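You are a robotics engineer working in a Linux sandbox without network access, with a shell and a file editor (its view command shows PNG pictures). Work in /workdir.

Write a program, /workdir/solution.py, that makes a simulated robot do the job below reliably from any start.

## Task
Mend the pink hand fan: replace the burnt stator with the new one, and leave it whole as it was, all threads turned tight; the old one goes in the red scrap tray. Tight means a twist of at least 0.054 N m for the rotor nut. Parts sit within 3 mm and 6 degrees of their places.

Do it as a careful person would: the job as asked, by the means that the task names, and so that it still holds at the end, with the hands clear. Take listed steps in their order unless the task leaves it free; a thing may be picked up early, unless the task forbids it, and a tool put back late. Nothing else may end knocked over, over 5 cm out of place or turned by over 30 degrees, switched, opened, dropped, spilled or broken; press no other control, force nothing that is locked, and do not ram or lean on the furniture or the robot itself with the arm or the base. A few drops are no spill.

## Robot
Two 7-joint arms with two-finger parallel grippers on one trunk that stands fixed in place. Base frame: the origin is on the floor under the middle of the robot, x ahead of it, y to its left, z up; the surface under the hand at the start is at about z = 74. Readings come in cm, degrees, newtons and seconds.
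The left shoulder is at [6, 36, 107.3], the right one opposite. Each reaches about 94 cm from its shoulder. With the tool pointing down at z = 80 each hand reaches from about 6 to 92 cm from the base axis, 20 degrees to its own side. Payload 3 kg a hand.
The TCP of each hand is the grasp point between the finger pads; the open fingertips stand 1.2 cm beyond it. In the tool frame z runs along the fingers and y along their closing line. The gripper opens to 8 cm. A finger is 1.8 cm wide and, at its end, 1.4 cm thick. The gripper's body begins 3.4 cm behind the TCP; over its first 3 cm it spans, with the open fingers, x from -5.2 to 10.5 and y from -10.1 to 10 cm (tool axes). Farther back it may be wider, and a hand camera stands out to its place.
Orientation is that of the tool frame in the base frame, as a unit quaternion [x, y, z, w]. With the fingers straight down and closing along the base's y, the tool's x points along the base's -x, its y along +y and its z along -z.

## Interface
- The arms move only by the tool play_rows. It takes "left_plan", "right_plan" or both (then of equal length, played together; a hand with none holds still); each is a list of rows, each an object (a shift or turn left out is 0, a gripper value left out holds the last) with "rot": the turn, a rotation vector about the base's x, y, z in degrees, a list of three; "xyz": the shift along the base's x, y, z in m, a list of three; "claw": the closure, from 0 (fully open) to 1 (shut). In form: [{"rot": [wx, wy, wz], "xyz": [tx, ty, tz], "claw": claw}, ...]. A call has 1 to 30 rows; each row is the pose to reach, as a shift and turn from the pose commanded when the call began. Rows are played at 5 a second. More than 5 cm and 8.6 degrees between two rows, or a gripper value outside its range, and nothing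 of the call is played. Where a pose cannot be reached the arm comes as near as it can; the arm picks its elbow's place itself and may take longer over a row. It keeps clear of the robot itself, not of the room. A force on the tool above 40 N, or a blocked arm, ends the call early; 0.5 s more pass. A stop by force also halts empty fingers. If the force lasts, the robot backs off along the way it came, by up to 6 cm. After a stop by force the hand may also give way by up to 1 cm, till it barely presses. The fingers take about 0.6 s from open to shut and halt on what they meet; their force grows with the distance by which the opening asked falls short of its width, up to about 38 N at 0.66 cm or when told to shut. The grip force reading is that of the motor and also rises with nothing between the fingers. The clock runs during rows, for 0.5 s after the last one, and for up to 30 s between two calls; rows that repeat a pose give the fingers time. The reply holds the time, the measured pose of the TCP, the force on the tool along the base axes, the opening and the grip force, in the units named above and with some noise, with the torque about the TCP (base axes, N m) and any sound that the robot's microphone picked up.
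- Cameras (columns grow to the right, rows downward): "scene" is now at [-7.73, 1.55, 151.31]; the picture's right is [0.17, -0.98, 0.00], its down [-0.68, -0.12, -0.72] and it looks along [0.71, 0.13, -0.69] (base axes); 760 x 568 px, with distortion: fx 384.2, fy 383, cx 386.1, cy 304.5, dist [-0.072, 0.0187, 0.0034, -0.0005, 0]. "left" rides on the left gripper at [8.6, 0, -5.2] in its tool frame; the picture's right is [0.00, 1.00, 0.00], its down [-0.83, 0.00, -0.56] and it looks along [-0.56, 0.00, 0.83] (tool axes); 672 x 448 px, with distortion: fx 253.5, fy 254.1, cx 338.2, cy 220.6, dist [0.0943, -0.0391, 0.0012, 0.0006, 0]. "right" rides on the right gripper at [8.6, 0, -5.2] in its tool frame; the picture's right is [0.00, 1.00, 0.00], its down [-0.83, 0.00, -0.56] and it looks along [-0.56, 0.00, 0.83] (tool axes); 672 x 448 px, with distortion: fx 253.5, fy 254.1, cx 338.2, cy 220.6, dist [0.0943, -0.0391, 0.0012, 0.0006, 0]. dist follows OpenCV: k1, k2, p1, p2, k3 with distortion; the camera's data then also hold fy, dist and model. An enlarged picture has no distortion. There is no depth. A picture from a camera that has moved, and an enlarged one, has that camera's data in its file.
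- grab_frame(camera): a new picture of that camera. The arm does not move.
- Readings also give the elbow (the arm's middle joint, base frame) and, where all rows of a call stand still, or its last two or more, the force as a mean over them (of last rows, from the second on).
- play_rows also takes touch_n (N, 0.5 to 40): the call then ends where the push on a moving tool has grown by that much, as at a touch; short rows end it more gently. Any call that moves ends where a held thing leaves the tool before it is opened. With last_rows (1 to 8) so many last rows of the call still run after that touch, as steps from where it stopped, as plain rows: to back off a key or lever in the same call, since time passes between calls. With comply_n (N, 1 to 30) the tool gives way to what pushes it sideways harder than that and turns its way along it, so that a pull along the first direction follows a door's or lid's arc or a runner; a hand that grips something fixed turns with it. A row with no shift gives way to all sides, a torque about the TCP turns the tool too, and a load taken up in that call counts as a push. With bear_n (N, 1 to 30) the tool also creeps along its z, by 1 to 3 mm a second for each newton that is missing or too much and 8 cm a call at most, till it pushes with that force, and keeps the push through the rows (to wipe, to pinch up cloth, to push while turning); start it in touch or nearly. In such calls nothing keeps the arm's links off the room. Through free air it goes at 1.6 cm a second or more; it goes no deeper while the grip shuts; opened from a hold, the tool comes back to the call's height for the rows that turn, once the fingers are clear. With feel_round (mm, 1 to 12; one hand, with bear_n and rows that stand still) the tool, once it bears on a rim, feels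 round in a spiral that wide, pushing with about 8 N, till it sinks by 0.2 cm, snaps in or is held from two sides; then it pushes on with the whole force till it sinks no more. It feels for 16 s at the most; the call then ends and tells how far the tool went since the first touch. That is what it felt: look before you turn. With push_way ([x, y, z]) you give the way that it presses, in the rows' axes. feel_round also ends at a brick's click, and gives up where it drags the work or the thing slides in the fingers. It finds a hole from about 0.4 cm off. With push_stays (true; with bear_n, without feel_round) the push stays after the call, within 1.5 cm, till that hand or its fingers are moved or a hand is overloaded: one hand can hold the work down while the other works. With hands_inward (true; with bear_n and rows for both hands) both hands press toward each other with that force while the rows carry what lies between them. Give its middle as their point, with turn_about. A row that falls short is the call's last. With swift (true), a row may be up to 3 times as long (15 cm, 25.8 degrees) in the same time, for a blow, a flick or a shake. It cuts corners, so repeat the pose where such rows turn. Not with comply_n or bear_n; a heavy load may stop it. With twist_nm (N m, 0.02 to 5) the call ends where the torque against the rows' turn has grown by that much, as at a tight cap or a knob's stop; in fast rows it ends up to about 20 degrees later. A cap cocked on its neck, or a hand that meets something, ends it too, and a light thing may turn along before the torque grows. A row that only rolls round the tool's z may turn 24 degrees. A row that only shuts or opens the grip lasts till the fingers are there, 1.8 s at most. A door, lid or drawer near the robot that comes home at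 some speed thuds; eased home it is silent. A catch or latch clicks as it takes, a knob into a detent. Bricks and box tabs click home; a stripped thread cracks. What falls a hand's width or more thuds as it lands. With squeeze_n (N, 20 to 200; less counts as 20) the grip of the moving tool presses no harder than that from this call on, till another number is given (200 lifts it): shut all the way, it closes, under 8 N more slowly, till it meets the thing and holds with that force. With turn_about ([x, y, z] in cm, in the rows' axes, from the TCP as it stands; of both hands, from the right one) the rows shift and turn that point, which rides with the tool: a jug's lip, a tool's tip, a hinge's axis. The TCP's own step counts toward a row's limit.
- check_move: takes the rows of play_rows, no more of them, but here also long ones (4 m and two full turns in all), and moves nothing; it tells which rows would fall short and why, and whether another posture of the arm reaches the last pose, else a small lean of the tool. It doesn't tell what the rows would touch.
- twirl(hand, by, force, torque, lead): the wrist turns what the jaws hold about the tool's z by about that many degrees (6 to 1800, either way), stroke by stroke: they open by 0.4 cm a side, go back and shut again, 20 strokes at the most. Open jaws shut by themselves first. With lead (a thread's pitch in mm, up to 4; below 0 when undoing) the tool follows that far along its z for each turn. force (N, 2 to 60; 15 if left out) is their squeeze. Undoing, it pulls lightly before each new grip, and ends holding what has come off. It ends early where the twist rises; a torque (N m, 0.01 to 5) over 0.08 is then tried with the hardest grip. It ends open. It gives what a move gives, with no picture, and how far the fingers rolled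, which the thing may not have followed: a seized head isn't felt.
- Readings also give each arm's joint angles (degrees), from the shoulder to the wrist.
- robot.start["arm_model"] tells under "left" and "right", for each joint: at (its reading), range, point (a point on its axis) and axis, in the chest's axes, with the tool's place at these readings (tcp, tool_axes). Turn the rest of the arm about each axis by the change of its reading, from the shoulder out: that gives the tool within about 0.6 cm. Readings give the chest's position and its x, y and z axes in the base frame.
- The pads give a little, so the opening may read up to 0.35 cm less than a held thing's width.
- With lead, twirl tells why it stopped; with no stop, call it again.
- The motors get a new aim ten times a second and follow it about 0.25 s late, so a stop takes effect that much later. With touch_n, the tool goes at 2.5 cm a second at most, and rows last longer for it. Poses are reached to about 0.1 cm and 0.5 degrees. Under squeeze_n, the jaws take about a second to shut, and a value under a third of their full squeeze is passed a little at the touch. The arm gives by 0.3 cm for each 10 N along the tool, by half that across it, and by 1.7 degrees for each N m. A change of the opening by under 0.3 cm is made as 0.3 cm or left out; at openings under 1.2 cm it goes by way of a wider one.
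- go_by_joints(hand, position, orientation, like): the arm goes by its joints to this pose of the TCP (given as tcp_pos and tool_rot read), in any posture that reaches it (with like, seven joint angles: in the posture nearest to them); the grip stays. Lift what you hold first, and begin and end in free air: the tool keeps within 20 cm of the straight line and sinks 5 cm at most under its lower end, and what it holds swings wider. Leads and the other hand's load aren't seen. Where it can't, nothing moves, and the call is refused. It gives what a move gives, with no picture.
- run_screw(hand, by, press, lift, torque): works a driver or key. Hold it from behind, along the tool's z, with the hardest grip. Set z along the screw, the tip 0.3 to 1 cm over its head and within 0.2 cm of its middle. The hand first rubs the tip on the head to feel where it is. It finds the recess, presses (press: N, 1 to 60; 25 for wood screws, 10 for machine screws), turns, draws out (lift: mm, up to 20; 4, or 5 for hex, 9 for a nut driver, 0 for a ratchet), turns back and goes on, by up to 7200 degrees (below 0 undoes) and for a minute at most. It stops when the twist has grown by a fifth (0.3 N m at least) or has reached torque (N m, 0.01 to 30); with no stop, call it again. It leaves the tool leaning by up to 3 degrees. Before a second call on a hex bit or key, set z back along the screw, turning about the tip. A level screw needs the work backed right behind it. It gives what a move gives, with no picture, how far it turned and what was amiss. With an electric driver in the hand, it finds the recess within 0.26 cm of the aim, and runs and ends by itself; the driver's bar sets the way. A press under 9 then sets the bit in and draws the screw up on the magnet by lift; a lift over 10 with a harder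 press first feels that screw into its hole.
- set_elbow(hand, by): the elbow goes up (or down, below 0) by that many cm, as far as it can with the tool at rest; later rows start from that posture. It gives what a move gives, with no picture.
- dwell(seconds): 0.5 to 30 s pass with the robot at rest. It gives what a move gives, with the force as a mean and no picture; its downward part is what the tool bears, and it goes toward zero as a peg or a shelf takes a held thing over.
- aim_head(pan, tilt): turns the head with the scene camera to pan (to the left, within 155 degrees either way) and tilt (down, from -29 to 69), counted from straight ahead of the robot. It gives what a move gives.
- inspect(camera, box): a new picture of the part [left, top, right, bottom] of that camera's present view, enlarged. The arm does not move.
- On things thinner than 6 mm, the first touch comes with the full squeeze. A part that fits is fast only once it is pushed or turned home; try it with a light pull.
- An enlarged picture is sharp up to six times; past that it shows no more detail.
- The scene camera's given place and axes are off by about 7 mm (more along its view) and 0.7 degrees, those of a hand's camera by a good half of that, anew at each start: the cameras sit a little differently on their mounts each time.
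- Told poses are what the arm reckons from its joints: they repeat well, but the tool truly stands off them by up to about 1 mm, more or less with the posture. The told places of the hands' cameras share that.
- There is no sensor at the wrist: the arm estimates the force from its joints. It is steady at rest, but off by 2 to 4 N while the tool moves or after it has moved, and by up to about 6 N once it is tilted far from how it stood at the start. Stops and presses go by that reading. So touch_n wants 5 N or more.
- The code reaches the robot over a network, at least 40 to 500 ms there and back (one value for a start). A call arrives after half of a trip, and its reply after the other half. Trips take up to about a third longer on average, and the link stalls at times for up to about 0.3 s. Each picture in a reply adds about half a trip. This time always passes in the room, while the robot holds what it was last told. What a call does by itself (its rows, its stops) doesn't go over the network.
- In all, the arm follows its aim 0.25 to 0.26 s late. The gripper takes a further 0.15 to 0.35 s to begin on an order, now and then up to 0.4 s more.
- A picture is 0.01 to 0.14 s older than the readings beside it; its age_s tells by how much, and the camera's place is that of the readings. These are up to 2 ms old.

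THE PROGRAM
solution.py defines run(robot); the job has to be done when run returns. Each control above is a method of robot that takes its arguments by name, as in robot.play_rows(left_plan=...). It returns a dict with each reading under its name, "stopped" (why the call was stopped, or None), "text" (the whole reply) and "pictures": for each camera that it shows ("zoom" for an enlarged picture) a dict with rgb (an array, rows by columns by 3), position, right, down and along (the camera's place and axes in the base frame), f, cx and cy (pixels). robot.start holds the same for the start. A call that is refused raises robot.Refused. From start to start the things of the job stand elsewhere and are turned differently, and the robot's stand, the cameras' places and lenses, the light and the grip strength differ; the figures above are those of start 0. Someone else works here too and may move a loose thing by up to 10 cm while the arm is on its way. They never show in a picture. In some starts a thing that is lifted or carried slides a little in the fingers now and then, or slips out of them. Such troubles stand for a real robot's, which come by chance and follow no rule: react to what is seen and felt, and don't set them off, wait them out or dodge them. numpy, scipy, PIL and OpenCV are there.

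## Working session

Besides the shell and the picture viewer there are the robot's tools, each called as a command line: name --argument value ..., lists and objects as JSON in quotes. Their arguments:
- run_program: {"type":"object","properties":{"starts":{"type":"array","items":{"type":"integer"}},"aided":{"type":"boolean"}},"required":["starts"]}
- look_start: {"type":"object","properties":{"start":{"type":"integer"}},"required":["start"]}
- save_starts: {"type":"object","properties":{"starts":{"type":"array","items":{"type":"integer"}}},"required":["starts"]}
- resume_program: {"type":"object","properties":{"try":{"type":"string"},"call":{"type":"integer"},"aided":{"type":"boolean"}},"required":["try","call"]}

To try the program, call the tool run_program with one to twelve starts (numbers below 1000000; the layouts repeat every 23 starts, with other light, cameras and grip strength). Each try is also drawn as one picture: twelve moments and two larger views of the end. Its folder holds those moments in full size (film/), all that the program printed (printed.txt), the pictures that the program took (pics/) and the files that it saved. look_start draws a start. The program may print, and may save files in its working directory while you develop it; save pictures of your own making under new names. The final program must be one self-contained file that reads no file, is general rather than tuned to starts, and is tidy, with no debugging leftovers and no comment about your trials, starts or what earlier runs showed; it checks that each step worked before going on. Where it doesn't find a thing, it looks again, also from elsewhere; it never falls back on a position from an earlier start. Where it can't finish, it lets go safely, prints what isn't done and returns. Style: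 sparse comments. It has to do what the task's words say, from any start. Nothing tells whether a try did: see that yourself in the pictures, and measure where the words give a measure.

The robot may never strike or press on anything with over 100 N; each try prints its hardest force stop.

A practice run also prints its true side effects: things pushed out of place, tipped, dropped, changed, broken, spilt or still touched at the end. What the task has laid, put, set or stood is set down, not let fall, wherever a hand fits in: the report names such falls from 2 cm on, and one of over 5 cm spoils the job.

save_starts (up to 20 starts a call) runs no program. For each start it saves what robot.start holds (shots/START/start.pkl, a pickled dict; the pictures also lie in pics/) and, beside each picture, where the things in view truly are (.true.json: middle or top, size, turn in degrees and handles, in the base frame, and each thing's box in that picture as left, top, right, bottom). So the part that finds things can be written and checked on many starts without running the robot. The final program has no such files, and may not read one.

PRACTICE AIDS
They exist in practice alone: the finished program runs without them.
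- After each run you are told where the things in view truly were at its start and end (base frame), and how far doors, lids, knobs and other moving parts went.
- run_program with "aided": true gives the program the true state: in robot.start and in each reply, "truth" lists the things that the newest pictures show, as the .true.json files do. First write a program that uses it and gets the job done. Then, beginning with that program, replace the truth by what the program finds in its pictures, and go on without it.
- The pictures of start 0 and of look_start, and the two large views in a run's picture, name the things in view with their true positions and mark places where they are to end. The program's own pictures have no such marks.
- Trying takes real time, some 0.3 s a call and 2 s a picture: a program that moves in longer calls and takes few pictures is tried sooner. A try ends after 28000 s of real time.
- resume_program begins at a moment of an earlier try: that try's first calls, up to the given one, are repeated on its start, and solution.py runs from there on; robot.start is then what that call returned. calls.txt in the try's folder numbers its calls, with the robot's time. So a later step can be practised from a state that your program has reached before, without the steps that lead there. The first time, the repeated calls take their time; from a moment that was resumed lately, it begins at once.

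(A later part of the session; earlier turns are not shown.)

run_program --starts '[216,217,218,219,220,221,222,223,224,225,226,227]'

```text
start 216: the program ran to its end; ended at 674 s after 321 calls; force stops 0; side effects: none; picture: runs/062_start216/film.png
truly, at the start (base frame, cm): new stator middle [78.4, 33.8, 74.6], turned -160.0 degrees; white rotor middle [74.2, 16.0, 77.8], turned -90.0 degrees; front guard middle [74.0, 16.0, 79.6], turned -90.0 degrees; rework scrap top [72.0, -9.0, 74.4], turned -90.0 degrees; spare part peg middle [68.0, 33.0, 74.6], turned -90.0 degrees; pink hand fan middle [69.8, 16.0, 77.2], turned -90.0 degrees
truly, at the end (base frame, cm): white rotor middle [73.9, 16.0, 77.8], turned -90.0 degrees; front guard middle [73.8, 16.0, 79.6], turned -91.0 degrees; burnt stator middle [70.9, -9.1, 74.9], turned -91.0 degrees; rework scrap top [72.0, -9.0, 74.4], turned -90.0 degrees; spare part peg middle [68.0, 33.0, 74.6], turned -90.0 degrees; pink hand fan middle [69.6, 16.0, 77.2], turned -90.0 degrees
The fan is mended.

start 217: the program ran to its end; ended at 684 s after 355 calls; force stops 0; side effects: none; picture: runs/062_start217/film.png
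truly, at the start (base frame, cm): new stator middle [83.9, 28.4, 74.6], turned -64.0 degrees; white rotor middle [79.2, 16.0, 77.8], turned -90.0 degrees; front guard middle [79.0, 16.0, 79.6], turned -90.0 degrees; rework scrap top [77.0, -9.0, 74.4], turned -90.0 degrees; red scrap tray middle [77.0, -9.0, 75.5], turned -90.0 degrees; pink hand fan middle [74.8, 16.0, 77.2], turned -90.0 degrees; spare part peg middle [73.0, 33.0, 74.6], turned -90.0 degrees
truly, at the end (base frame, cm): new stator middle [78.9, 16.2, 77.2], turned -90.0 degrees; white rotor middle [79.0, 16.1, 77.8], turned -90.0 degrees; front guard middle [78.9, 16.2, 79.6], turned -90.0 degrees; burnt stator middle [76.7, -9.0, 74.9], turned -89.0 degrees; rework scrap top [76.9, -9.0, 74.4], turned -90.0 degrees; spare part peg middle [73.0, 33.0, 74.6], turned -90.0 degrees
Trying again: the rotor slipped out of the fingers.
The fan is mended.

start 218: the program ran to its end; ended at 672 s after 330 calls; force stops 0; side effects: none; picture: runs/062_start218/film.png
truly, at the start (base frame, cm): new stator middle [70.6, 25.6, 74.6], turned -59.0 degrees; white rotor middle [69.2, 1.0, 77.8], turned -90.0 degrees; front guard middle [69.0, 1.0, 79.6], turned -90.0 degrees; rework scrap top [67.0, -24.0, 74.4], turned -90.0 degrees; spare part peg middle [63.0, 18.0, 74.6], turned -90.0 degrees; red scrap tray middle [67.0, -24.0, 75.5], turned -90.0 degrees; pink hand fan middle [64.8, 1.0, 77.2], turned -90.0 degrees
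truly, at the end (base frame, cm): white rotor middle [69.0, 1.1, 77.8], turned -90.0 degrees; front guard middle [68.8, 1.1, 79.6], turned -90.0 degrees; burnt stator middle [67.1, -23.8, 74.9], turned -105.0 degrees; rework scrap top [67.0, -24.0, 74.4], turned -90.0 degrees; red scrap tray middle [67.0, -24.0, 75.5], turned -90.0 degrees; spare part peg middle [63.0, 18.0, 74.6], turned -90.0 degrees
The fan is mended.

start 219: the program ran to its end; ended at 697 s after 349 calls; force stops 0; side effects: none; picture: runs/062_start219/film.png
truly, at the start (base frame, cm): new stator middle [82.4, 27.3, 74.6], turned 87.0 degrees; white rotor middle [79.2, 16.0, 77.8], turned -90.0 degrees; front guard middle [79.0, 16.0, 79.6], turned -90.0 degrees; rework scrap top [77.0, -9.0, 74.4], turned -90.0 degrees; red scrap tray middle [77.0, -9.0, 75.5], turned -90.0 degrees; spare part peg middle [73.0, 33.0, 74.6], turned -90.0 degrees; pink hand fan middle [74.9, 16.0, 77.2], turned -90.0 degrees
truly, at the end (base frame, cm): new stator middle [78.7, 16.0, 77.2], turned 30.0 degrees; white rotor middle [78.9, 16.0, 77.8], turned -90.0 degrees; front guard middle [78.8, 16.0, 79.6], turned -90.0 degrees; burnt stator middle [77.0, -9.4, 74.9], turned -107.0 degrees; rework scrap top [76.9, -9.0, 74.4], turned -90.0 degrees; spare part peg middle [73.0, 33.0, 74.6], turned -90.0 degrees
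The fan is mended.

start 220: the program ran to its end; ended at 629 s after 321 calls; force stops 0; side effects: none; picture: runs/062_start220/film.png
truly, at the start (base frame, cm): new stator middle [73.1, 13.3, 74.6], turned -169.0 degrees; white rotor middle [64.2, 16.0, 77.8], turned -90.0 degrees; front guard middle [64.0, 16.0, 79.6], turned -90.0 degrees; rework scrap top [62.0, -9.0, 74.4], turned -90.0 degrees; red scrap tray middle [62.0, -9.0, 75.5], turned -90.0 degrees; spare part peg middle [58.0, 33.0, 74.6], turned -90.0 degrees; pink hand fan middle [59.9, 16.0, 77.2], turned -90.0 degrees; leaflet middle [87.6, 21.5, 87.3], turned -93.0 degrees
truly, at the end (base frame, cm): new stator middle [63.8, 15.8, 77.2], turned -150.0 degrees; white rotor middle [64.0, 15.8, 77.8], turned -91.0 degrees; front guard middle [63.9, 15.8, 79.6], turned -91.0 degrees; burnt stator middle [62.1, -9.0, 74.9], turned -92.0 degrees; rework scrap top [62.0, -9.0, 74.4], turned -90.0 degrees; spare part peg middle [58.0, 33.0, 74.6], turned -90.0 degrees; pink hand fan middle [59.7, 15.9, 77.2], turned -91.0 degrees
The fan is mended.

start 221: the program ran to its end; ended at 605 s after 317 calls; force stops 0; side effects: none; picture: runs/062_start221/film.png
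truly, at the start (base frame, cm): new stator middle [42.6, -0.5, 74.6], turned 147.0 degrees; white rotor middle [64.2, -4.0, 77.8], turned -90.0 degrees; front guard middle [64.0, -4.0, 79.6], turned -90.0 degrees; rework scrap top [62.0, -29.0, 74.4], turned -90.0 degrees; spare part peg middle [58.0, 13.0, 74.6], turned -90.0 degrees; pink hand fan middle [59.8, -4.0, 77.2], turned -90.0 degrees; red scrap tray middle [62.0, -29.0, 75.5], turned -90.0 degrees; leaflet middle [86.3, 3.2, 87.3], turned -102.0 degrees
truly, at the end (base frame, cm): new stator middle [63.9, -3.9, 77.2], turned 151.0 degrees; white rotor middle [64.1, -3.9, 77.8], turned -89.0 degrees; front guard middle [64.0, -3.9, 79.6], turned -90.0 degrees; burnt stator middle [61.9, -29.0, 74.9], turned -89.0 degrees; rework scrap top [62.0, -29.0, 74.4], turned -90.0 degrees; red scrap tray middle [62.0, -29.0, 75.5], turned -90.0 degrees; spare part peg middle [58.0, 13.0, 74.6], turned -90.0 degrees
The fan is mended.

start 222: the program ran to its end; ended at 650 s after 320 calls; force stops 0; side effects: none; picture: runs/062_start222/film.png
truly, at the start (base frame, cm): new stator middle [78.2, 30.0, 74.6], turned 135.0 degrees; white rotor middle [69.2, 16.0, 77.8], turned -90.0 degrees; front guard middle [69.0, 16.0, 79.6], turned -90.0 degrees; rework scrap top [67.0, -9.0, 74.4], turned -90.0 degrees; spare part peg middle [63.0, 33.0, 74.6], turned -90.0 degrees; pink hand fan middle [64.8, 16.0, 77.2], turned -90.0 degrees; red scrap tray middle [67.0, -9.0, 75.5], turned -90.0 degrees
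truly, at the end (base frame, cm): white rotor middle [69.1, 15.9, 77.8], turned -91.0 degrees; front guard middle [68.9, 15.9, 79.6], turned -94.0 degrees; burnt stator middle [67.2, -9.1, 74.9], turned -90.0 degrees; rework scrap top [67.0, -9.0, 74.4], turned -90.0 degrees; spare part peg middle [63.0, 33.0, 74.6], turned -90.0 degrees; pink hand fan middle [64.8, 15.9, 77.2], turned -91.0 degrees
The fan is mended.

start 223: the program ran to its end; ended at 708 s after 357 calls; force stops 0; side effects: none; picture: runs/062_start223/film.png
truly, at the start (base frame, cm): new stator middle [63.9, 25.8, 74.6], turned -20.0 degrees; white rotor middle [69.2, 1.0, 77.8], turned -90.0 degrees; front guard middle [69.0, 1.0, 79.6], turned -90.0 degrees; rework scrap top [67.0, -24.0, 74.4], turned -90.0 degrees; red scrap tray middle [67.0, -24.0, 75.5], turned -90.0 degrees; spare part peg middle [63.0, 18.0, 74.6], turned -90.0 degrees; pink hand fan middle [64.8, 1.0, 77.2], turned -90.0 degrees
truly, at the end (base frame, cm): new stator middle [68.8, 1.2, 77.2], turned -28.0 degrees; white rotor middle [69.1, 1.1, 77.8], turned -89.0 degrees; front guard middle [68.9, 1.2, 79.6], turned -90.0 degrees; burnt stator middle [67.1, -23.9, 74.9], turned -89.0 degrees; rework scrap top [67.0, -24.0, 74.4], turned -90.0 degrees; red scrap tray middle [67.0, -24.0, 75.5], turned -90.0 degrees; spare part peg middle [63.0, 18.0, 74.6], turned -90.0 degrees
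The fan is mended.

start 224: the program ran to its end; ended at 785 s after 357 calls; force stops 0; side effects: none; picture: runs/062_start224/film.png
truly, at the start (base frame, cm): new stator middle [68.4, 23.0, 74.6], turned -20.0 degrees; white rotor middle [74.2, -4.0, 77.8], turned -90.0 degrees; front guard middle [74.0, -4.0, 79.6], turned -90.0 degrees; rework scrap top [72.0, -29.0, 74.4], turned -90.0 degrees; spare part peg middle [68.0, 13.0, 74.6], turned -90.0 degrees; red scrap tray middle [72.0, -29.0, 75.5], turned -90.0 degrees; pink hand fan middle [69.8, -4.0, 77.2], turned -90.0 degrees
truly, at the end (base frame, cm): new stator middle [74.0, -3.9, 77.2], turned 30.0 degrees; white rotor middle [74.2, -3.9, 77.8], turned -90.0 degrees; front guard middle [74.0, -3.9, 79.6], turned -90.0 degrees; burnt stator middle [72.0, -29.0, 74.9], turned -90.0 degrees; rework scrap top [72.0, -29.0, 74.4], turned -90.0 degrees; red scrap tray middle [72.0, -29.0, 75.5], turned -90.0 degrees
The fan is mended.

start 225: the program ran to its end; ended at 474 s after 209 calls; force stops 0; side effects: rework fan was pushed out of place; rework spare peg was pushed out of place; rework nut is still touched; picture: runs/062_start225/film.png
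truly, at the start (base frame, cm): new stator middle [53.3, 16.6, 74.6], turned 30.0 degrees; white rotor middle [79.2, 11.0, 77.8], turned -90.0 degrees; front guard middle [79.0, 11.0, 79.6], turned -90.0 degrees; rework scrap top [77.0, -14.0, 74.4], turned -90.0 degrees; spare part peg middle [73.0, 28.0, 74.6], turned -90.0 degrees; red scrap tray middle [77.0, -14.0, 75.5], turned -90.0 degrees; pink hand fan middle [74.8, 11.0, 77.2], turned -90.0 degrees
truly, at the end (base frame, cm): white rotor middle [75.0, 35.0, 77.0], turned -21.0 degrees; rotor nut middle [74.9, 35.0, 79.1], turned -85.0 degrees; front guard middle [60.9, 27.1, 75.0], turned -90.0 degrees; burnt stator middle [77.4, -14.0, 74.9], turned -104.0 degrees; rework scrap top [77.0, -14.0, 74.4], turned -90.0 degrees; pink hand fan middle [73.3, 31.0, 76.6], turned -23.0 degrees; spare part peg middle [69.2, 37.9, 74.6], turned -49.0 degrees; leaflet middle [102.1, 21.5, 87.3], turned -103.0 degrees
Trying again: the nut does not take the thread.
Stopped: the left hand was held up: out of reach. Not done: screw on the nut; true up the rotor; tighten the nut; snap on the guard.
While standing back: the left hand was held up: out of reach.

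start 226: the program ran to its end; ended at 627 s after 310 calls; force stops 0; side effects: none; picture: runs/062_start226/film.png
truly, at the start (base frame, cm): new stator middle [60.3, 21.0, 74.6], turned -3.0 degrees; white rotor middle [74.2, 6.0, 77.8], turned -90.0 degrees; front guard middle [74.0, 6.0, 79.6], turned -90.0 degrees; rework scrap top [72.0, -19.0, 74.4], turned -90.0 degrees; spare part peg middle [68.0, 23.0, 74.6], turned -90.0 degrees; red scrap tray middle [72.0, -19.0, 75.5], turned -90.0 degrees; pink hand fan middle [69.8, 6.0, 77.2], turned -90.0 degrees
truly, at the end (base frame, cm): white rotor middle [74.2, 6.0, 77.8], turned -90.0 degrees; front guard middle [74.0, 6.0, 79.6], turned -89.0 degrees; burnt stator middle [72.9, -19.1, 74.9], turned -104.0 degrees; rework scrap top [72.0, -19.0, 74.4], turned -90.0 degrees; spare part peg middle [68.0, 23.0, 74.6], turned -90.0 degrees
The fan is mended.

start 227: the program ran to its end; ended at 716 s after 361 calls; force stops 0; side effects: none; picture: runs/062_start227/film.png
truly, at the start (base frame, cm): new stator middle [62.7, 13.8, 74.6], turned -85.0 degrees; white rotor middle [74.2, 1.0, 77.8], turned -90.0 degrees; front guard middle [74.0, 1.0, 79.6], turned -90.0 degrees; rework scrap top [72.0, -24.0, 74.4], turned -90.0 degrees; red scrap tray middle [72.0, -24.0, 75.5], turned -90.0 degrees; spare part peg middle [68.0, 18.0, 74.6], turned -90.0 degrees; pink hand fan middle [69.8, 1.0, 77.2], turned -90.0 degrees
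truly, at the end (base frame, cm): new stator middle [73.8, 0.9, 77.2], turned -150.0 degrees; white rotor middle [74.0, 0.9, 77.8], turned -91.0 degrees; front guard middle [73.8, 0.9, 79.6], turned -90.0 degrees; burnt stator middle [71.9, -24.1, 74.9], turned -90.0 degrees; rework scrap top [72.0, -24.0, 74.4], turned -90.0 degrees; red scrap tray middle [72.0, -24.0, 75.5], turned -90.0 degrees; spare part peg middle [68.0, 18.0, 74.6], turned -90.0 degrees
The fan is mended.
```

```bash
cd /workdir; ls; ls src dev; wc -l src/* solution.py; cat runs/062_start225/printed.txt; ls runs/062_start225 runs/062_start225/pics | head -100
```

```text
dev
pics
runs
shots
solution.py
src
start0
view
dev:
all.sh
bad.sh
base.py
build.sh
cases.py
e1.py
e10.py
e11.py
e12.py
e13.py
e14.py
e15.py
e16.py
e17.py
e18.py
e2.py
e3.py
e4.py
e5.py
e6.py
e7.py
e8.py
e9.py
err0.npy
err13.npy
err17.npy
err19.npy
err3.npy
geo.py
hook.py
k1.py
kin.py
last.sh
lg.sh
lib.py
loc.py
loc2.py
loc3.py
lump.py
mk.sh
mont.py
pp.py
sheet.py
solution_v3c.py
solution_v4.py
src_v1
src_v2
src_v3a
src_v3b
src_v3c
src_v4
src_v5
sub.py
sum.sh
t1.py
t10.py
t11.py
t12.py
t13.py
t14.py
t2.py
t20.py
t21.py
t22.py
t23.py
t3.py
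t30.py
t31.py
t32.py
t33.py
t34.py
t35.py
t36.py
t37.py
t38.py
t39.py
t4.py
t40.py
t41.py
t42.py
t5.py
t6.py
t7.py
t8.py
t9.py
vt.py
x1.py
x2.py
x3.py
x4.py
x5.py
x6.py
x7.py
xbad.py
xdata.py
xdrop.py
xinv.py
xlift.py
xturn.py

src:
1_core.py
2_vision.py
3_room.py
4_job.py
   295 src/1_core.py
   290 src/2_vision.py
   126 src/3_room.py
   694 src/4_job.py
  1405 solution.py
  2810 total
Trying again: the nut does not take the thread.
Stopped: the left hand was held up: out of reach. Not done: screw on the nut; true up the rotor; tighten the nut; snap on the guard.
While standing back: the left hand was held up: out of reach.
runs/062_start225:
calls.txt
film
film.png
pics
printed.txt
solution.py

runs/062_start225/pics:
000_left.json
000_left.png
000_right.json
000_right.png
000_scene.json
000_scene.png
007_zoom.json
007_zoom.png
009_zoom.json
009_zoom.png
012_zoom.json
012_zoom.png
015_zoom.json
015_zoom.png
017_zoom.json
017_zoom.png
020_zoom.json
020_zoom.png
022_left.json
022_left.png
025_left.json
025_left.png
028_left.json
028_left.png
031_left.json
031_left.png
034_left.json
034_left.png
037_left.json
037_left.png
040_left.json
040_left.png
043_left.json
043_left.png
046_zoom.json
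046_zoom.png
050_zoom.json
050_zoom.png
082_zoom.json
082_zoom.png
095_zoom.json
095_zoom.png
140_zoom.json
140_zoom.png
149_zoom.json
149_zoom.png
162_zoom.json
162_zoom.png
174_left.json
174_left.png
177_zoom.json
177_zoom.png
181_zoom.json
181_zoom.png
186_zoom.json
186_zoom.png
188_zoom.json
188_zoom.png
193_zoom.json
193_zoom.png
198_zoom.json
198_zoom.png
201_zoom.json
201_zoom.png
202_zoom.json
202_zoom.png
205_zoom.json
205_zoom.png
209_zoom.json
209_zoom.png
214_zoom.json
214_zoom.png
216_zoom.json
216_zoom.png
221_zoom.json
221_zoom.png
226_zoom.json
226_zoom.png
229_zoom.json
229_zoom.png
232_zoom.json
232_zoom.png
238_zoom.json
238_zoom.png
240_zoom.json
240_zoom.png
243_zoom.json
243_zoom.png
246_zoom.json
246_zoom.png
```

View /workdir/runs/062_start225/film.png

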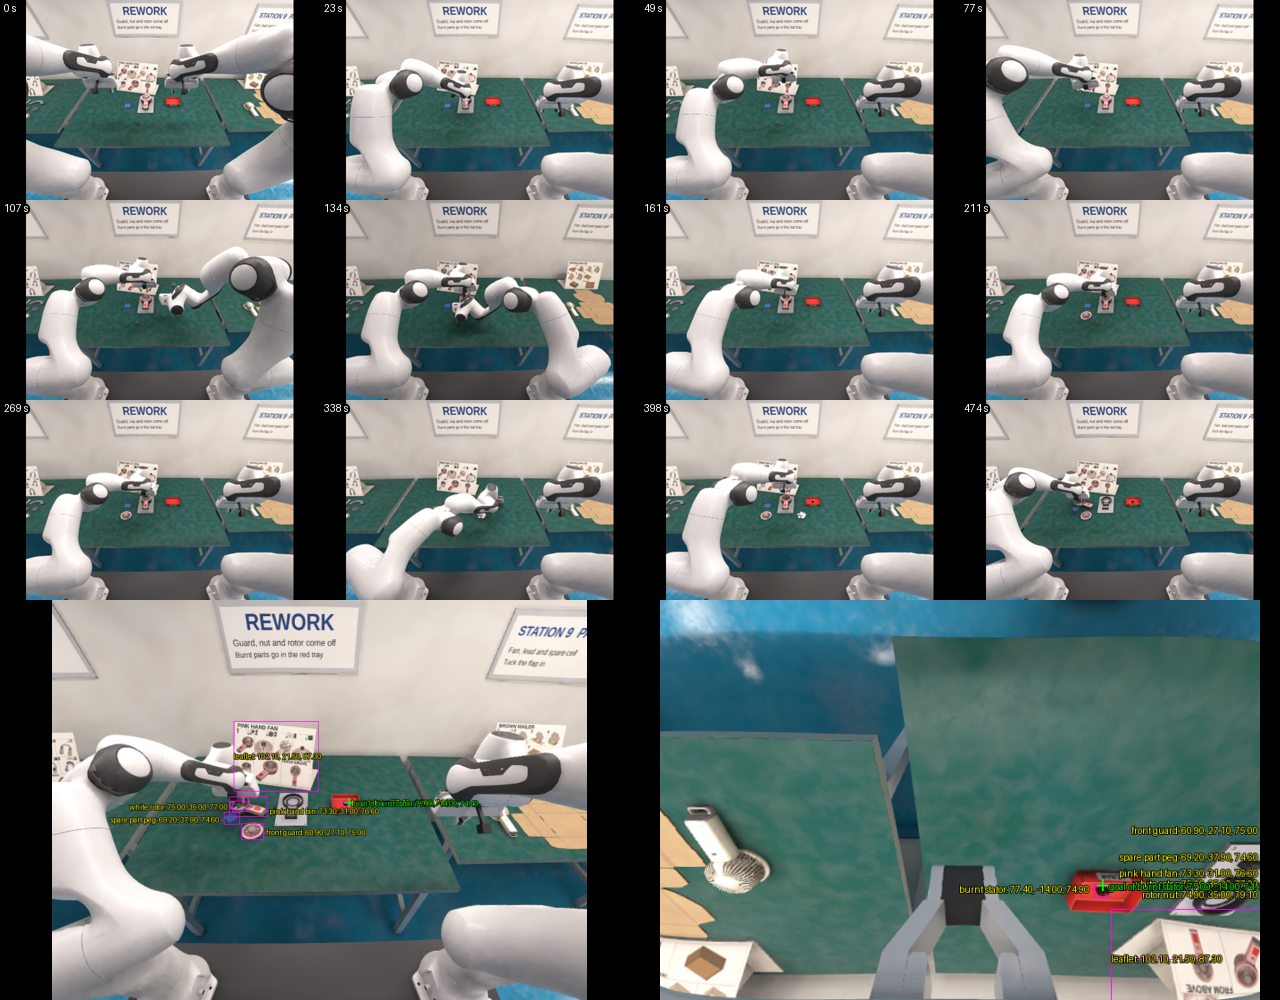

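```bash
cd /workdir; cat src/4_job.py
```

```text
CROSSING_Z = BENCH + 10


class Bench:
    """What stands where, and how the hands get about, find loose parts, take them and set them down."""

    def __init__(self, robot):
        self.robot = robot
        self.lies, self.marks, self.twists = {}, {}, defaultdict(float)
        self.hands = [Hand(robot, name, self.twists) for name in ('left', 'right')]
        self.worker, self.holder = self.hands
        self.axis = self.heading = self.tray = None
        self.fixed, self.overviews = [], []
        self.fitted = [BURNT, ROTOR, NUT, GUARD]

    def fixture(self):
        back = -way(self.heading)
        return [post(self.axis, 4.65, RIM_Z + 0.1, bore=4.0), post(self.axis, 5.4, BENCH + 2.8, bore=4.0),
                post(self.axis, 4.6, BASKET_Z), post(self.axis, 1.2, NEW.seat - NEW.height),
                Block(self.axis + 8.7 * back, self.heading, 4.4, 2.6, LABEL_Z + 0.1),
                Block(self.axis + 4.2 * back, self.heading, 11.4, 7.1, BENCH + 0.85)]

    def blocks(self, without=None, shaft=True):
        if self.axis is None:
            return []
        blocks = self.fixed + self.fixture() + [post(self.axis, 0.3, SHAFT_TOP)] * shaft
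        if self.tray:
            middle, long = self.tray
            for b, out, half in zip((0, 90, 180, 270), (6.2, 4.7) * 2, (5, 6.5) * 2):
                blocks.append(Block(middle + out * way(long + b), long + b, 0.35, half, BENCH + 3))
        for part, top in {**{p: at(self.axis, p.seat) for p in self.fitted}, **self.lies}.items():
            if part is not without:
                blocks += [post(top, part.width / 2, top[2]), post(top, part.radius, top[2] - 0.75)]
        return blocks

    def travel(self, hand, point, yaw, lean=0.0):
        """Rise, cross over clear of everything, and come down to the point. A load is kept low."""
        top = max(CROSSING_Z, min(max(point[2], hand.aim[2]), CROSSING_Z + 4))
        here = np.r_[at(hand.aim, max(top, hand.aim[2])), hand.angles]
        there = np.r_[at(point, max(top, point[2])), yaw, lean, 0]
        detours = [[], [np.r_[there[:3], here[3:]]], [np.r_[here[:3], there[3:]]]]
        if self.axis is not None:
            inward = at(self.axis - 12 * way(self.heading), top + 2)
            detours.append([np.r_[inward, here[3:]], np.r_[inward, there[3:]]])
        blocks = self.blocks()

        def room(poses):
            return min(min(hand_clearance(p[:3], attitude(*p[3:]), hand.opening, self.fixed), 1.5)
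                       + 5 * min(hand.spare_reach(p[:3], attitude(*p[3:])) - 0.1, 0) for p in poses)

        poses = max((path([here, here, *detour, there], 2 if hand.load else 3.5) for detour in detours), key=room)
        poses[:, 2] = np.maximum(lowest_clear(hand, poses, blocks), 0 if hand.load else poses[:, 2])
        if hand.follow(path([np.r_[hand.aim, hand.angles], poses[0], *poses, poses[-1], np.r_[point, there[3:]]], 3.6)):
            raise hand.held_up()

    def rest(self, hand):
        place = np.array([42, 44 * hand.side, BENCH + 26])
        if np.linalg.norm(hand.aim - place) > 1:
            self.travel(hand, place, 0)

    def use(self, hand):
        """Get the other hand out of the way and this one's camera ready."""
        self.rest(self.holder if hand is self.worker else self.worker)
        if hand.error is NO_ERROR:
            self.calibrate(hand, at(self.axis - LABEL_TO_AXIS * way(self.heading), LABEL_Z), self.heading)

    def find_fan(self):
        found = find_fixture(View(self.robot.start['pictures']['scene']))
        for hand in self.hands:
            self.rest(hand)
        for pan, tilt in ((0, 45), (20, 45), (-20, 45), (0, 58)):
            if found:
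                break
            self.robot.aim_head(pan=pan, tilt=tilt)
            found = find_fixture(View(self.robot.grab_frame(camera='scene')['pictures']['scene']))
        if not found:
            raise Trouble('the fan is not to be seen')
        return found

    def calibrate(self, hand, label, heading):
        """Find the hand camera's mounting error from views of the label; returns the label's place and turn."""
        hand.open(8)
        for shift, height in ((0, 12), (-4, 15), (4, 15)):
            self.travel(hand, label + shift * way(heading) + height * UP, heading)
            seen = Sighting(hand.zoom(label, 6), LABEL, label, 5, 1.6, heading + np.arange(-12, 13, 4), 0.07)
            if seen.share > 0.7:
                break
        else:
            raise Trouble('the label on the fan is not to be seen')
        label, heading = at(seen.centre, LABEL_Z), seen.turn
        sightings = []
        for turn, height in ((0, 12), (0, 4), (-90, 4), (-180, 4), (-180, 12), (-135, 8), (-45, 8), (45, 6)):
            hand.go(label + height * UP, heading + turn * hand.side)
            seen = Sighting(View(hand.zoom(label, 3).picture), LABEL, label, 2.2, 1.6, [heading], 0.045)
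            if seen.share > 0.7:
                sightings.append(seen)
            if len(sightings) >= 5:
                hand.error, label, scatter = mounting_error(sightings)
                if scatter < 0.06:
                    return label, np.median([s.turn for s in sightings])
        raise Trouble(f'the {hand.name} camera gives no steady view of the fan')

    def survey(self):
        label, heading = self.find_fan()
        self.worker, self.holder = sorted(self.hands, key=lambda h: apart(h.shoulder, label))
        hand = self.worker
        label, self.heading = self.calibrate(hand, label, heading)
        self.axis, self.marks[NEW] = label + LABEL_TO_AXIS * way(self.heading), self.heading + 30
        for back, turn in ((1, -180), (3, 0)):
            hand.go(at(self.axis - back * way(self.heading), BENCH + 22), self.heading + turn * hand.side)
            self.overviews.append(hand.look())
        leaflet = find_leaflet(self.overviews[1], self.axis, self.heading)
        if leaflet:
            foot, back, half = leaflet
            self.fixed.append(Block(foot + 9.7 * way(back), back, 10, max(44 - half, half), BENCH + 27, slope=0.35))
        peg = find_box(self.overviews[1], self.axis, 30, BENCH + 0.4, lambda rgb: blueness(rgb) > 0.3, 25)
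        if peg:
            self.fixed += [Block(*peg, 2.6, 2.6, BENCH + 0.5), post(peg[0], 0.5, BENCH + 1.2)]
        self.seek_tray(self.axis, self.overviews[::-1])
        self.seek(NEW, self.axis, self.overviews)

    def sight(self, hand, part, near, within, depth=0.02, step=None):
        size = np.abs(part.outline[:, 0]).max()
        view = hand.zoom(near + part.outline[:, 2].min() * UP, size + within + depth / 2 + 0.3)
        return Sighting(view, part.outline, near, within, depth, step=step or part.step)

    def hover(self, hand, point, height, turn=0):
        """Take the hand above the point, or as near to that as it comes with ease."""
        stand, toward = at(point, BENCH + height), bearing(point - hand.shoulder)
        yaw = toward + turn * hand.side
        for _ in range(60):
            if hand.spare_reach(stand, attitude(yaw)) > 1 and hand_clearance(stand, attitude(yaw), 8, self.fixed) > 3:
                break
            stand = stand - way(toward)
        with suppress(Trouble):
            self.travel(hand, stand, yaw)

    def looks_around(self, hand, near, views=()):
        """The given views, then new ones from above the place and from all over the bench."""
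        yield from views
        stands = [np.array([x, y, 0.0]) for x in (50, 70) for y in (-24, 0, 24)]
        for stand in [near] + sorted(stands, key=lambda s: apart(s, near)):
            for turn in (0, -160):
                self.hover(hand, stand, 20, turn)
                yield hand.look()

    def seek_tray(self, near, views=()):
        for view in self.looks_around(self.worker, near, views):
            self.tray = find_tray(view, near, 42)
            if self.tray:
                return
        raise Trouble('the scrap tray is not to be found')

    def seek(self, part, near, views=()):
        """Find the part, and unless it stands well on the mat or sits on the thread, stand it on the mat."""
        doubted = self.lies.pop(part, np.full(3, np.inf))
        for _ in range(8):
            middle, normal = self.scour(part, near, views)
            on_shaft = apart(middle, self.axis) < 0.4 and tilt(normal) < 12
            if on_shaft:
                middle, normal = at(self.axis, middle[2]), UP
            top = middle + normal * part.height / 2
            on_mat = tilt(normal) < 12 and top[2] < BENCH + part.height + 0.2 and apart(top, doubted) > 0.6
            if on_mat or on_shaft and part is NUT:
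                self.lies[part] = top
                return
            near, views = self.set_upright(part, middle, normal), ()
        raise Trouble(f'the {part.name} will not stand upright')

    def scour(self, part, near, views):
        """Look for the part on its seat, on the mat and on the things about; returns its middle and normal."""
        self.use(self.worker)
        self.worker.open(8)
        tried, matches, stations = [], [(0, None, None)], []
        if not views:
            found = apart(near, self.axis) < 6 and self.identify(part, at(self.axis, part.seat + 0.2), 0.6, 0.6)
            if found:
                return found[1:]
            stations = [near, *(self.axis + 6.5 * way(self.heading + np.array([-75, 75, 180])))]
            stations.sort(key=lambda s: -apart(s, near))
        for view in self.looks_around(self.worker, near, views):
            for lump in lumps(view, near, part):
                if self.unexplained(view, lump) and all(apart(lump, t) > 2 for t in tried):
                    tried.append(lump)
                    found = self.identify(part, at(lump, BENCH + part.height), 1.5) or self.examine(part, lump, 2.5)
                    if found[0] > 0.42:
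                        return found[1:]
                    matches.append(found)
            if stations:
                matches.append(self.examine(part, stations.pop(), 6.5))
            best = max(matches, key=lambda m: m[0])
            if best[0] > (0.42 if stations else 0.36):
                return best[1:]
        raise Trouble(f'the {part.name} is not to be found')

    def unexplained(self, view, point):
        """Whether the point is on the bench and nothing that is known stands there or hides it."""
        sight = point + np.arange(0, 6, 0.5)[:, None] * (view.origin - point) / (view.origin - point)[2]
        return point[0] > BENCH_FRONT and clearance(sight, self.blocks()).min() > 0.7

    def identify(self, part, top, within, depth=0.02):
        """A quick look whether the part stands upright about there; returns the same as examine, or None."""
        self.hover(self.worker, top, 15)
        seen = self.sight(self.worker, part, top, within, depth, step=1.3 * part.step)
        if seen.share > 0.45 and abs(seen.centre[2] - top[2]) < 0.4 and not upside_down(seen, part):
            return seen.share, seen.centre - part.height / 2 * UP, UP
        return None

    def examine(self, part, near, within):
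        """Look from three sides for the part in any posture; returns a score, its middle and its normal."""
        hand, step, views = self.worker, part.width / 8, []
        for turn in (0, -90, -180):
            self.hover(hand, near, 13, turn)
            views.append(hand.zoom(at(near, BENCH + 2), within + 0.5 + part.radius / 2))
        middles = np.concatenate([grid(at(near, z), within, step).reshape(-1, 3)
                                  for z in np.arange(BENCH + part.height / 2, BENCH + 7.5, step)])
        room = np.minimum(clearance(middles, self.blocks(shaft=False)), middles[:, 2] - BENCH)
        resting = (room > part.height / 2 - 0.4) & (room < min(part.radius, 2.6) + 0.3)
        return find_pose(views, part, middles[resting], step)

    def set_upright(self, part, middle, normal):
        """Take the part as it lies, tip it as far toward upright as the hand can, and set it on the mat."""
        plans = {hand: plan_righting(hand, part, middle, normal, self.blocks()) for hand in self.hands}
        hand = max(plans, key=lambda h: plans[h][0] + 0.5 * (h is self.worker))
        merit, point, yaw, lean, last = plans[hand]
        if merit < -30:
            raise Trouble(f'the {part.name} lies where the fingers cannot get at it')
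        self.use(hand)
        hand.open(part.width + 0.6)
        self.travel(hand, at(point, max(point[2] + 4, BENCH + 8)), yaw, lean)
        if not self.close_on(hand, part, point):
            return middle
        hand.hang = part.radius + 1.5
        self.lift(hand, SHAFT_TOP + hand.hang - point[2])
        self.park(hand, lean=last)
        return self.lies.pop(part)

    def free_spots(self, part, hands):
        """Bare places on the mat for the part's top: beside the fan and well within reach of the hands first."""
        spots, left = grid(at(self.axis, BENCH), 36, 2).reshape(-1, 3), way(self.heading + 90)
        reach = np.min([hand.spare_reach(spots + 2 * UP, attitude(0)) for hand in hands], axis=0)
        disc = np.concatenate([r * way(np.arange(0, 360, 30)) for r in (0.5, part.radius / 2 + 1, part.radius + 2)])
        bare = np.any([is_mat(view.sample(spots[:, None] + disc)).all(1) for view in self.overviews], axis=0)
        roomy = (clearance(spots, self.blocks(without=part)) > part.radius + 3.5) & (apart(spots, self.tray[0]) > 9)
        good = bare & roomy & (reach > 2)
        cost = (apart(spots, self.axis + 4 * self.worker.side * left) + 2 * np.maximum(10 - reach, 0)
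                + 20 * (np.abs((spots - self.axis) @ left) < 12))
        return spots[good][np.argsort(cost[good])][:60] + part.height * UP

    def put_down(self, hand, spot, yaw, lean):
        part = hand.load
        point = grip_point(spot, part, yaw, lean)
        self.travel(hand, at(point, BENCH + hand.hang + 3.2), yaw, lean)
        if not hand.lower(point[2] - 0.8, step=0.2):
            raise Trouble(f'the {part.name} met nothing to stand on')
        hand.open(part.opening)
        hand.go(hand.aim + 4 * UP, step=2)

    def park(self, hand, taker=None, lean=None):
        """Set the held part on the mat where the taker can fetch it."""
        part, yaw, lean = hand.load, hand.angles[0], hand.angles[1] if lean is None else lean
        spots = self.free_spots(part, [hand, taker or self.worker])
        if len(spots):
            _, spot, yaw, lean = plan_grip(hand, part, spots, self.blocks(), yaw, leans=[lean])
        if not len(spots) or spot is None:
            raise Trouble(f'there is no room for the {part.name}')
        self.put_down(hand, spot, yaw, lean)
        self.lies[part] = spot

    def fetch(self, hand, part):
        """Get the loose part upright into the hand, by way of a nearer place if it lies awkwardly."""
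        for _ in range(10):
            blocks = self.blocks(without=part)
            plans = {h: plan_grip(h, part, [self.lies[part]], blocks, self.heading) for h in self.hands}
            taker = max(plans, key=lambda h: plans[h][0] + (h is hand))
< truncated lines 278-353 >
...   self.axis = seen.centre
                if self.fitted[-1:] == [NUT] and ROTOR not in self.marks:
                    self.marks[ROTOR] = bright_bearing(seen.view, at(self.axis, ROTOR.seat), *ROTOR.pattern)
                return seen
        raise Trouble('the fan is not where it was')

    def take_hold(self):
        """The other hand presses the handle into the nest, behind the button."""
        hand, ahead = self.holder, way(self.heading)
        point = at(self.axis - 8.7 * ahead, LABEL_Z + 1.3)
        self.travel(self.worker, at(self.axis, BENCH + 14), self.heading - 180 * self.worker.side)
        aside = 22 * hand.side * way(self.heading + 90)
        hand.go(point - 5 * ahead + aside + 14 * UP, self.heading, 70, -180 * hand.side, opening=0)
        self.handle_held = True
        hand.go(point - 5 * ahead + 5 * UP)
        hand.go(point + 1.2 * UP, step=2)
        if not hand.lower(point[2] - 0.7):
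            raise Trouble('the handle is not where it was')
        hand.play([{}] * 10, bear_n=27, push_way=[0, 0, -1], push_stays=True)

    def let_go(self):
        hand, ahead = self.holder, way(self.heading)
        hand.move(hand.aim + 2.5 * UP, step=0.7)
        hand.go(hand.aim - 5 * ahead + 3 * UP)
        hand.go(hand.aim + 22 * hand.side * way(self.heading + 90) + 9 * UP)
        self.handle_held = False
        self.rest(hand)

    def grip_fitted(self, part, yaw, top, squeeze=20):
        hand = self.worker
        hand.go(at(self.axis, max(top + 2.5, SHAFT_TOP + 2.2)), yaw, opening=part.opening, step=2)
        if not self.close_on(hand, part, at(self.axis, top + part.above), squeeze):
            raise Mishap(f'the {part.name} could not be gripped', self.axis)

    def release(self, part):
        """Open the fingers round a part on the fan and draw them out of the basket."""
        self.worker.open(part.opening)
        self.worker.move(at(self.worker.aim, BENCH + 10), step=1.2)

    def seated(self, part, slack=0.22):
        hand = self.worker
        hand.open(6.5)
        for rise in (0, 2):
            hand.go(at(self.axis, BENCH + 10 + rise))
            seen = self.sight(hand, part, at(self.axis, part.seat), 0.6, depth=0.6)
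            if seen.share > 0.35 and abs(seen.centre[2] - part.seat) < slack:
                return True
        return False

    def insist(self, step, part):
        """Do a step with a part; after a mishap find the part again and start the step anew."""
        place = None
        for _ in range(8):
            try:
                if place is not None:
                    self.recover(part, place)
                return step(part)
            except Mishap as mishap:
                print(f'Trying again: {mishap}.')
                place = mishap.place
        raise Trouble(f'the {part.name} keeps going astray')

    def recover(self, part, place):
        if part in self.fitted:
            self.fitted.remove(part)
        for hand in self.hands:
            if hand.load:
                self.park(hand)
                return
            if hand.aim[2] < BENCH + 10:
                hand.move(at(hand.aim, BENCH + 10), step=1.2)
        if part is BURNT and self.scrapped():
            return
        self.seek(part, place)
        if apart(self.lies[part], self.axis) < 1:
            del self.lies[part]
            self.fitted.append(part)
            self.nut_out = min(self.nut_out, THREAD)

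    def pop_guard(self):
        """Pull the guard slowly out of its catches, with the handle held, and leave it lying on the basket."""
        hand = self.worker
        self.find_axis()
        self.take_hold()
        for pull, step in ((0.9, 0.035), (1.1, 0.035), (1.2, 0.07), (1.2, 0.1)):
            try:
                self.grip_fitted(GUARD, hand.angles[0], GUARD.seat, squeeze=35)
                start = hand.aim
                hand.move(start + pull * UP, step=step)
                free = hand.heard('pop')
                hand.lower(start[2], step=0.1)
            except Mishap:
                free = hand.heard('pop')
            self.release(GUARD)
            if free:
                break
            self.let_go()
            self.find_axis()
            self.take_hold()
        self.let_go()
        if not free:
            raise Trouble('the guard does not come loose')

    def stroke(self, start, end, squeeze=20):
        """Regrip the nut and turn it from the yaw start to the yaw end, following the thread."""
        hand = self.worker
        heights = NUT.seat + NUT.above + PITCH / 360 * np.clip([self.nut_out, self.nut_out + end - start], 0, THREAD)
        if abs(hand.angles[0] - start) > 1 or not hand.load:
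            hand.open(NUT.opening)
            hand.go(at(self.axis, heights[0]), start)
            if not hand.grip(NUT, squeeze):
                raise Mishap('the nut could not be gripped', self.axis)
        hand.go(at(self.axis, heights[1]), end)
        self.nut_out += end - start

    def nut_holds(self):
        """Lift the gripped nut a little and see whether the fan comes along."""
        hand, near = self.worker, at(self.axis, RIM_Z + 0.2)
        hand.go(hand.aim + 0.6 * UP, step=0.2)
        rim = Sighting(hand.zoom(near, 5.3), RIM, near, 0.5, 0.5, step=0.04)
        holds = rim.centre[2] > RIM_Z + 0.2 or rim.share < 0.2
        if holds:
            hand.go(hand.aim - 0.6 * UP, step=0.2)
        return holds

    def lift_off(self, part):
        """Get the part from the fan into the working hand."""
        hand = self.worker
        self.find_axis()
        if part is NUT:
            low, high = hand.yaw_range(self.axis)
            # A nut that has fallen back on the thread comes off only once it has been turned in a little.
            inward = 120 * (self.nut_out == THREAD)
            self.grip_fitted(NUT, low + inward, NUT.seat + PITCH / 360 * self.nut_out)
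            if inward:
                self.stroke(low + inward, low)
            while self.nut_out < THREAD + 60 or self.nut_holds():
                if self.nut_out > 2 * THREAD:
                    raise Trouble('the nut does not come off')
                self.stroke(low, high)
        else:
            self.grip_fitted(part, self.heading, part.seat + 0.1 * (part is GUARD))
        self.fitted.remove(part)
        self.lift(hand)

    def lay_aside(self, part):
        if part in self.fitted:
            self.lift_off(part)
            self.park(self.worker)

    def plan_scrap(self, hand):
        middle, long = self.tray
        spots = np.array([at(middle, BENCH + 0.4 + BURNT.height) + a * way(long) + b * way(long + 90)
                          for a in np.arange(-4, 4.1) for b in np.arange(-2.5, 2.6, 0.5)])
        spots = spots[np.argsort(apart(spots, middle))]
        return plan_grip(hand, BURNT, spots, self.blocks(), self.heading, LEANS[::4] + LEANS[3::4])

    def scrapped(self):
        """Whether something dark lies in the tray."""
        hand = max(self.hands, key=lambda h: (h.error is not NO_ERROR, -apart(h.shoulder, self.tray[0])))
        self.use(hand)
        hand.open(8)
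        self.hover(hand, self.tray[0] + 5 * way(bearing(self.tray[0] - hand.shoulder)), 16)
        view = hand.look()
        self.tray = find_tray(view, self.tray[0], 24) or self.tray
        return dark_area(view, *self.tray) > 1.5

    def scrap(self, part):
        if part not in self.fitted and part not in self.lies:
            return
        hand = self.worker
        if self.plan_scrap(hand)[0] < -3:
            hand = max(self.hands, key=lambda h: self.plan_scrap(h)[0])
        if part in self.fitted:
            self.lift_off(part)
            if hand is not self.worker:
                self.park(self.worker, hand)
        if not hand.load:
            self.fetch(hand, part)
        _, spot, yaw, lean = self.plan_scrap(hand)
        if spot is None:
            raise Trouble('the tray is out of reach')
        self.put_down(hand, spot, yaw, lean)
        if not self.scrapped():
            raise Mishap('the burnt stator is not in the tray', spot)
        self.lies[part] = spot

    def bring(self, part, period=360):
        """Fetch the part and hold it just over the shaft, turned as it belongs."""
        hand = self.worker
        self.find_axis()
        self.fetch(hand, part)
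        self.in_hand()
        low, high = hand.yaw_range(self.axis)
        yaws = np.arange(low + (-self.twists[part] - low) % period, high, period)
        yaw = high if part is NUT else min(yaws if len(yaws) else [self.heading], key=lambda y: abs(y - self.heading))
        above = at(self.axis, SHAFT_TOP + 0.7 + part.height)
        self.travel(hand, above - attitude(yaw) @ hand.held, yaw)
        self.in_hand()
        hand.go(above - attitude(yaw) @ hand.held - 0.25 * UP)

    def slide_on(self, part, end):
        """Lower the held part over the shaft till its top is at the height end, feeling round where it catches."""
        hand = self.worker
        hand.lower(end + hand.held[2] - 0.4, step=0.12)
        for _ in range(3):
            if self.in_hand() < end + 0.22:
                return
            hand.play([{}] * 5, bear_n=8, feel_round=3)
        if self.in_hand() > end + 0.22 and not (part is NUT and self.nut_holds()):
            raise Mishap(f'the {part.name} does not go on', self.axis)

    def fit(self, part):
        self.bring(part, 60 if part is NEW else 360)
        self.slide_on(part, part.seat)
        self.release(part)
        self.fitted.append(part)
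        if not self.seated(part):
            raise Mishap(f'the {part.name} does not sit right', self.axis)

    def true_up(self, part):
        """Turn a part that sits loose on the shaft back to how it belongs."""
        hand = self.worker
        for _ in range(3):
            seen = self.find_axis()
            if part is NEW:
                seen = self.sight(hand, part, at(self.axis, part.seat), 0.3)
            turned = bright_bearing(seen.view, at(seen.centre, part.seat), *part.pattern) - self.marks[part]
            turned = wrap(turned, 360 / part.pattern[2])
            if abs(turned) < 3:
                return
            with suppress(Mishap):
                self.grip_fitted(part, self.heading, part.seat)
                hand.go(yaw=self.heading - turned)
            self.release(part)

    def screw_on(self, part):
        """Run the nut down till less than half a turn is left."""
        hand = self.worker
        low, high = hand.yaw_range(self.axis)
        if part in self.fitted:
            self.find_axis()
            self.grip_fitted(part, high, part.seat + PITCH / 360 * self.nut_out)
        else:
            self.bring(part)
            self.slide_on(part, NUT_START)
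            self.nut_out = THREAD
            self.fitted.append(part)
        if self.nut_out == THREAD:
            self.stroke(high, low)
            if not self.nut_holds():
                raise Mishap('the nut does not take the thread', self.axis)
        while self.nut_out > 170:
            self.stroke(high, max(low, high - self.nut_out + 150))
        self.release(part)

    def tighten_nut(self):
        """Turn on with the handle held till the pads slide over the nut's lobes and it stays behind."""
        hand = self.worker
        self.find_axis()
        self.take_hold()
        middle = self.heading - 185 * hand.side
        hand.go(at(self.axis, NUT.seat + 2.5), middle + 30, opening=NUT.opening)
        hand.go(at(self.axis, NUT.seat + NUT.above), step=0.5)
        before, still = None, 0
        for _ in range(40):
            self.stroke(middle + 30, middle - 30, squeeze=25)
            hand.open(NUT.opening + 1)
            foot = at(self.axis, ROTOR.seat + 0.05)
            lobes = bright_bearing(hand.zoom(foot, 2), foot, 0, [0.88, 0.92, 0.96, 1.0], 9, arc=60)
            still = still + 1 if before is not None and abs(wrap(lobes - before, 40)) < 6 else 0
            before = lobes
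            if still == 2:
                break
        self.release(NUT)
        self.let_go()
        if still < 2 or not self.seated(NUT):
            raise Trouble('the nut does not come tight')

    def snap_on(self, part):
        """Lay the guard on the basket and push it down by its hub till it snaps."""
        hand = self.worker
        self.bring(part)
        hand.lower(part.seat + hand.held[2] - 0.4, step=0.12)
        self.release(part)
        self.fitted.append(part)
        if not self.seated(part, 0.4):
            raise Mishap('the guard does not sit right', self.axis)
        hand.go(at(self.axis, part.seat + 2.2), opening=0, step=0.4)
        hand.lower(part.seat + 0.7)
        snapped = False
        for _ in range(30):
            stopped = hand.play([{'xyz': [*(1e-4 * hand.force[:2]), -0.0012]}] * 2)
            snapped = hand.heard('snap', 'click')
            if snapped or stopped or hand.force[2] > 35:
                break
        hand.play([{'xyz': [0, 0, rise / 100]} for rise in (0.5, 1, 2, 3, 4)])
        hand.aim = hand.tcp
        if not snapped:
            raise Mishap('the guard does not snap home', self.axis)
        if not self.seated(part):
            raise Trouble('the guard does not sit right')

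    def stand_back(self):
        """Set down what is still held and take both hands away."""
        for hand in (self.holder, self.worker):
            try:
                if hand is self.holder and self.handle_held:
                    self.let_go()
                if hand.load in self.fitted:
                    self.release(hand.load)
                elif hand.load:
                    self.park(hand)
                self.rest(hand)
            except (Trouble, self.robot.Refused) as trouble:
                print(f'While standing back: {trouble}.')


def run(robot):
    job = Repair(robot)
    steps = [('find the fan, the tray and the new stator', job.survey),
             ('loosen the guard', job.pop_guard),
             ('take off the guard', job.insist, job.lay_aside, GUARD),
             ('take off the nut', job.insist, job.lay_aside, NUT),
             ('take off the rotor', job.insist, job.lay_aside, ROTOR),
             ('scrap the burnt stator', job.insist, job.scrap, BURNT),
             ('fit the new stator', job.insist, job.fit, NEW),
             ('true up the new stator', job.true_up, NEW),
             ('fit the rotor', job.insist, job.fit, ROTOR),
             ('screw on the nut', job.insist, job.screw_on, NUT),
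             ('true up the rotor', job.true_up, ROTOR),
             ('tighten the nut', job.tighten_nut),
             ('snap on the guard', job.insist, job.snap_on, GUARD)]
    for index, (_, step, *arguments) in enumerate(steps):
        try:
            step(*arguments)
        except (Trouble, robot.Refused) as trouble:
            print(f'Stopped: {trouble}. Not done: {"; ".join(s[0] for s in steps[index:])}.')
            break
    else:
        print('The fan is mended.')
    job.stand_back()
```

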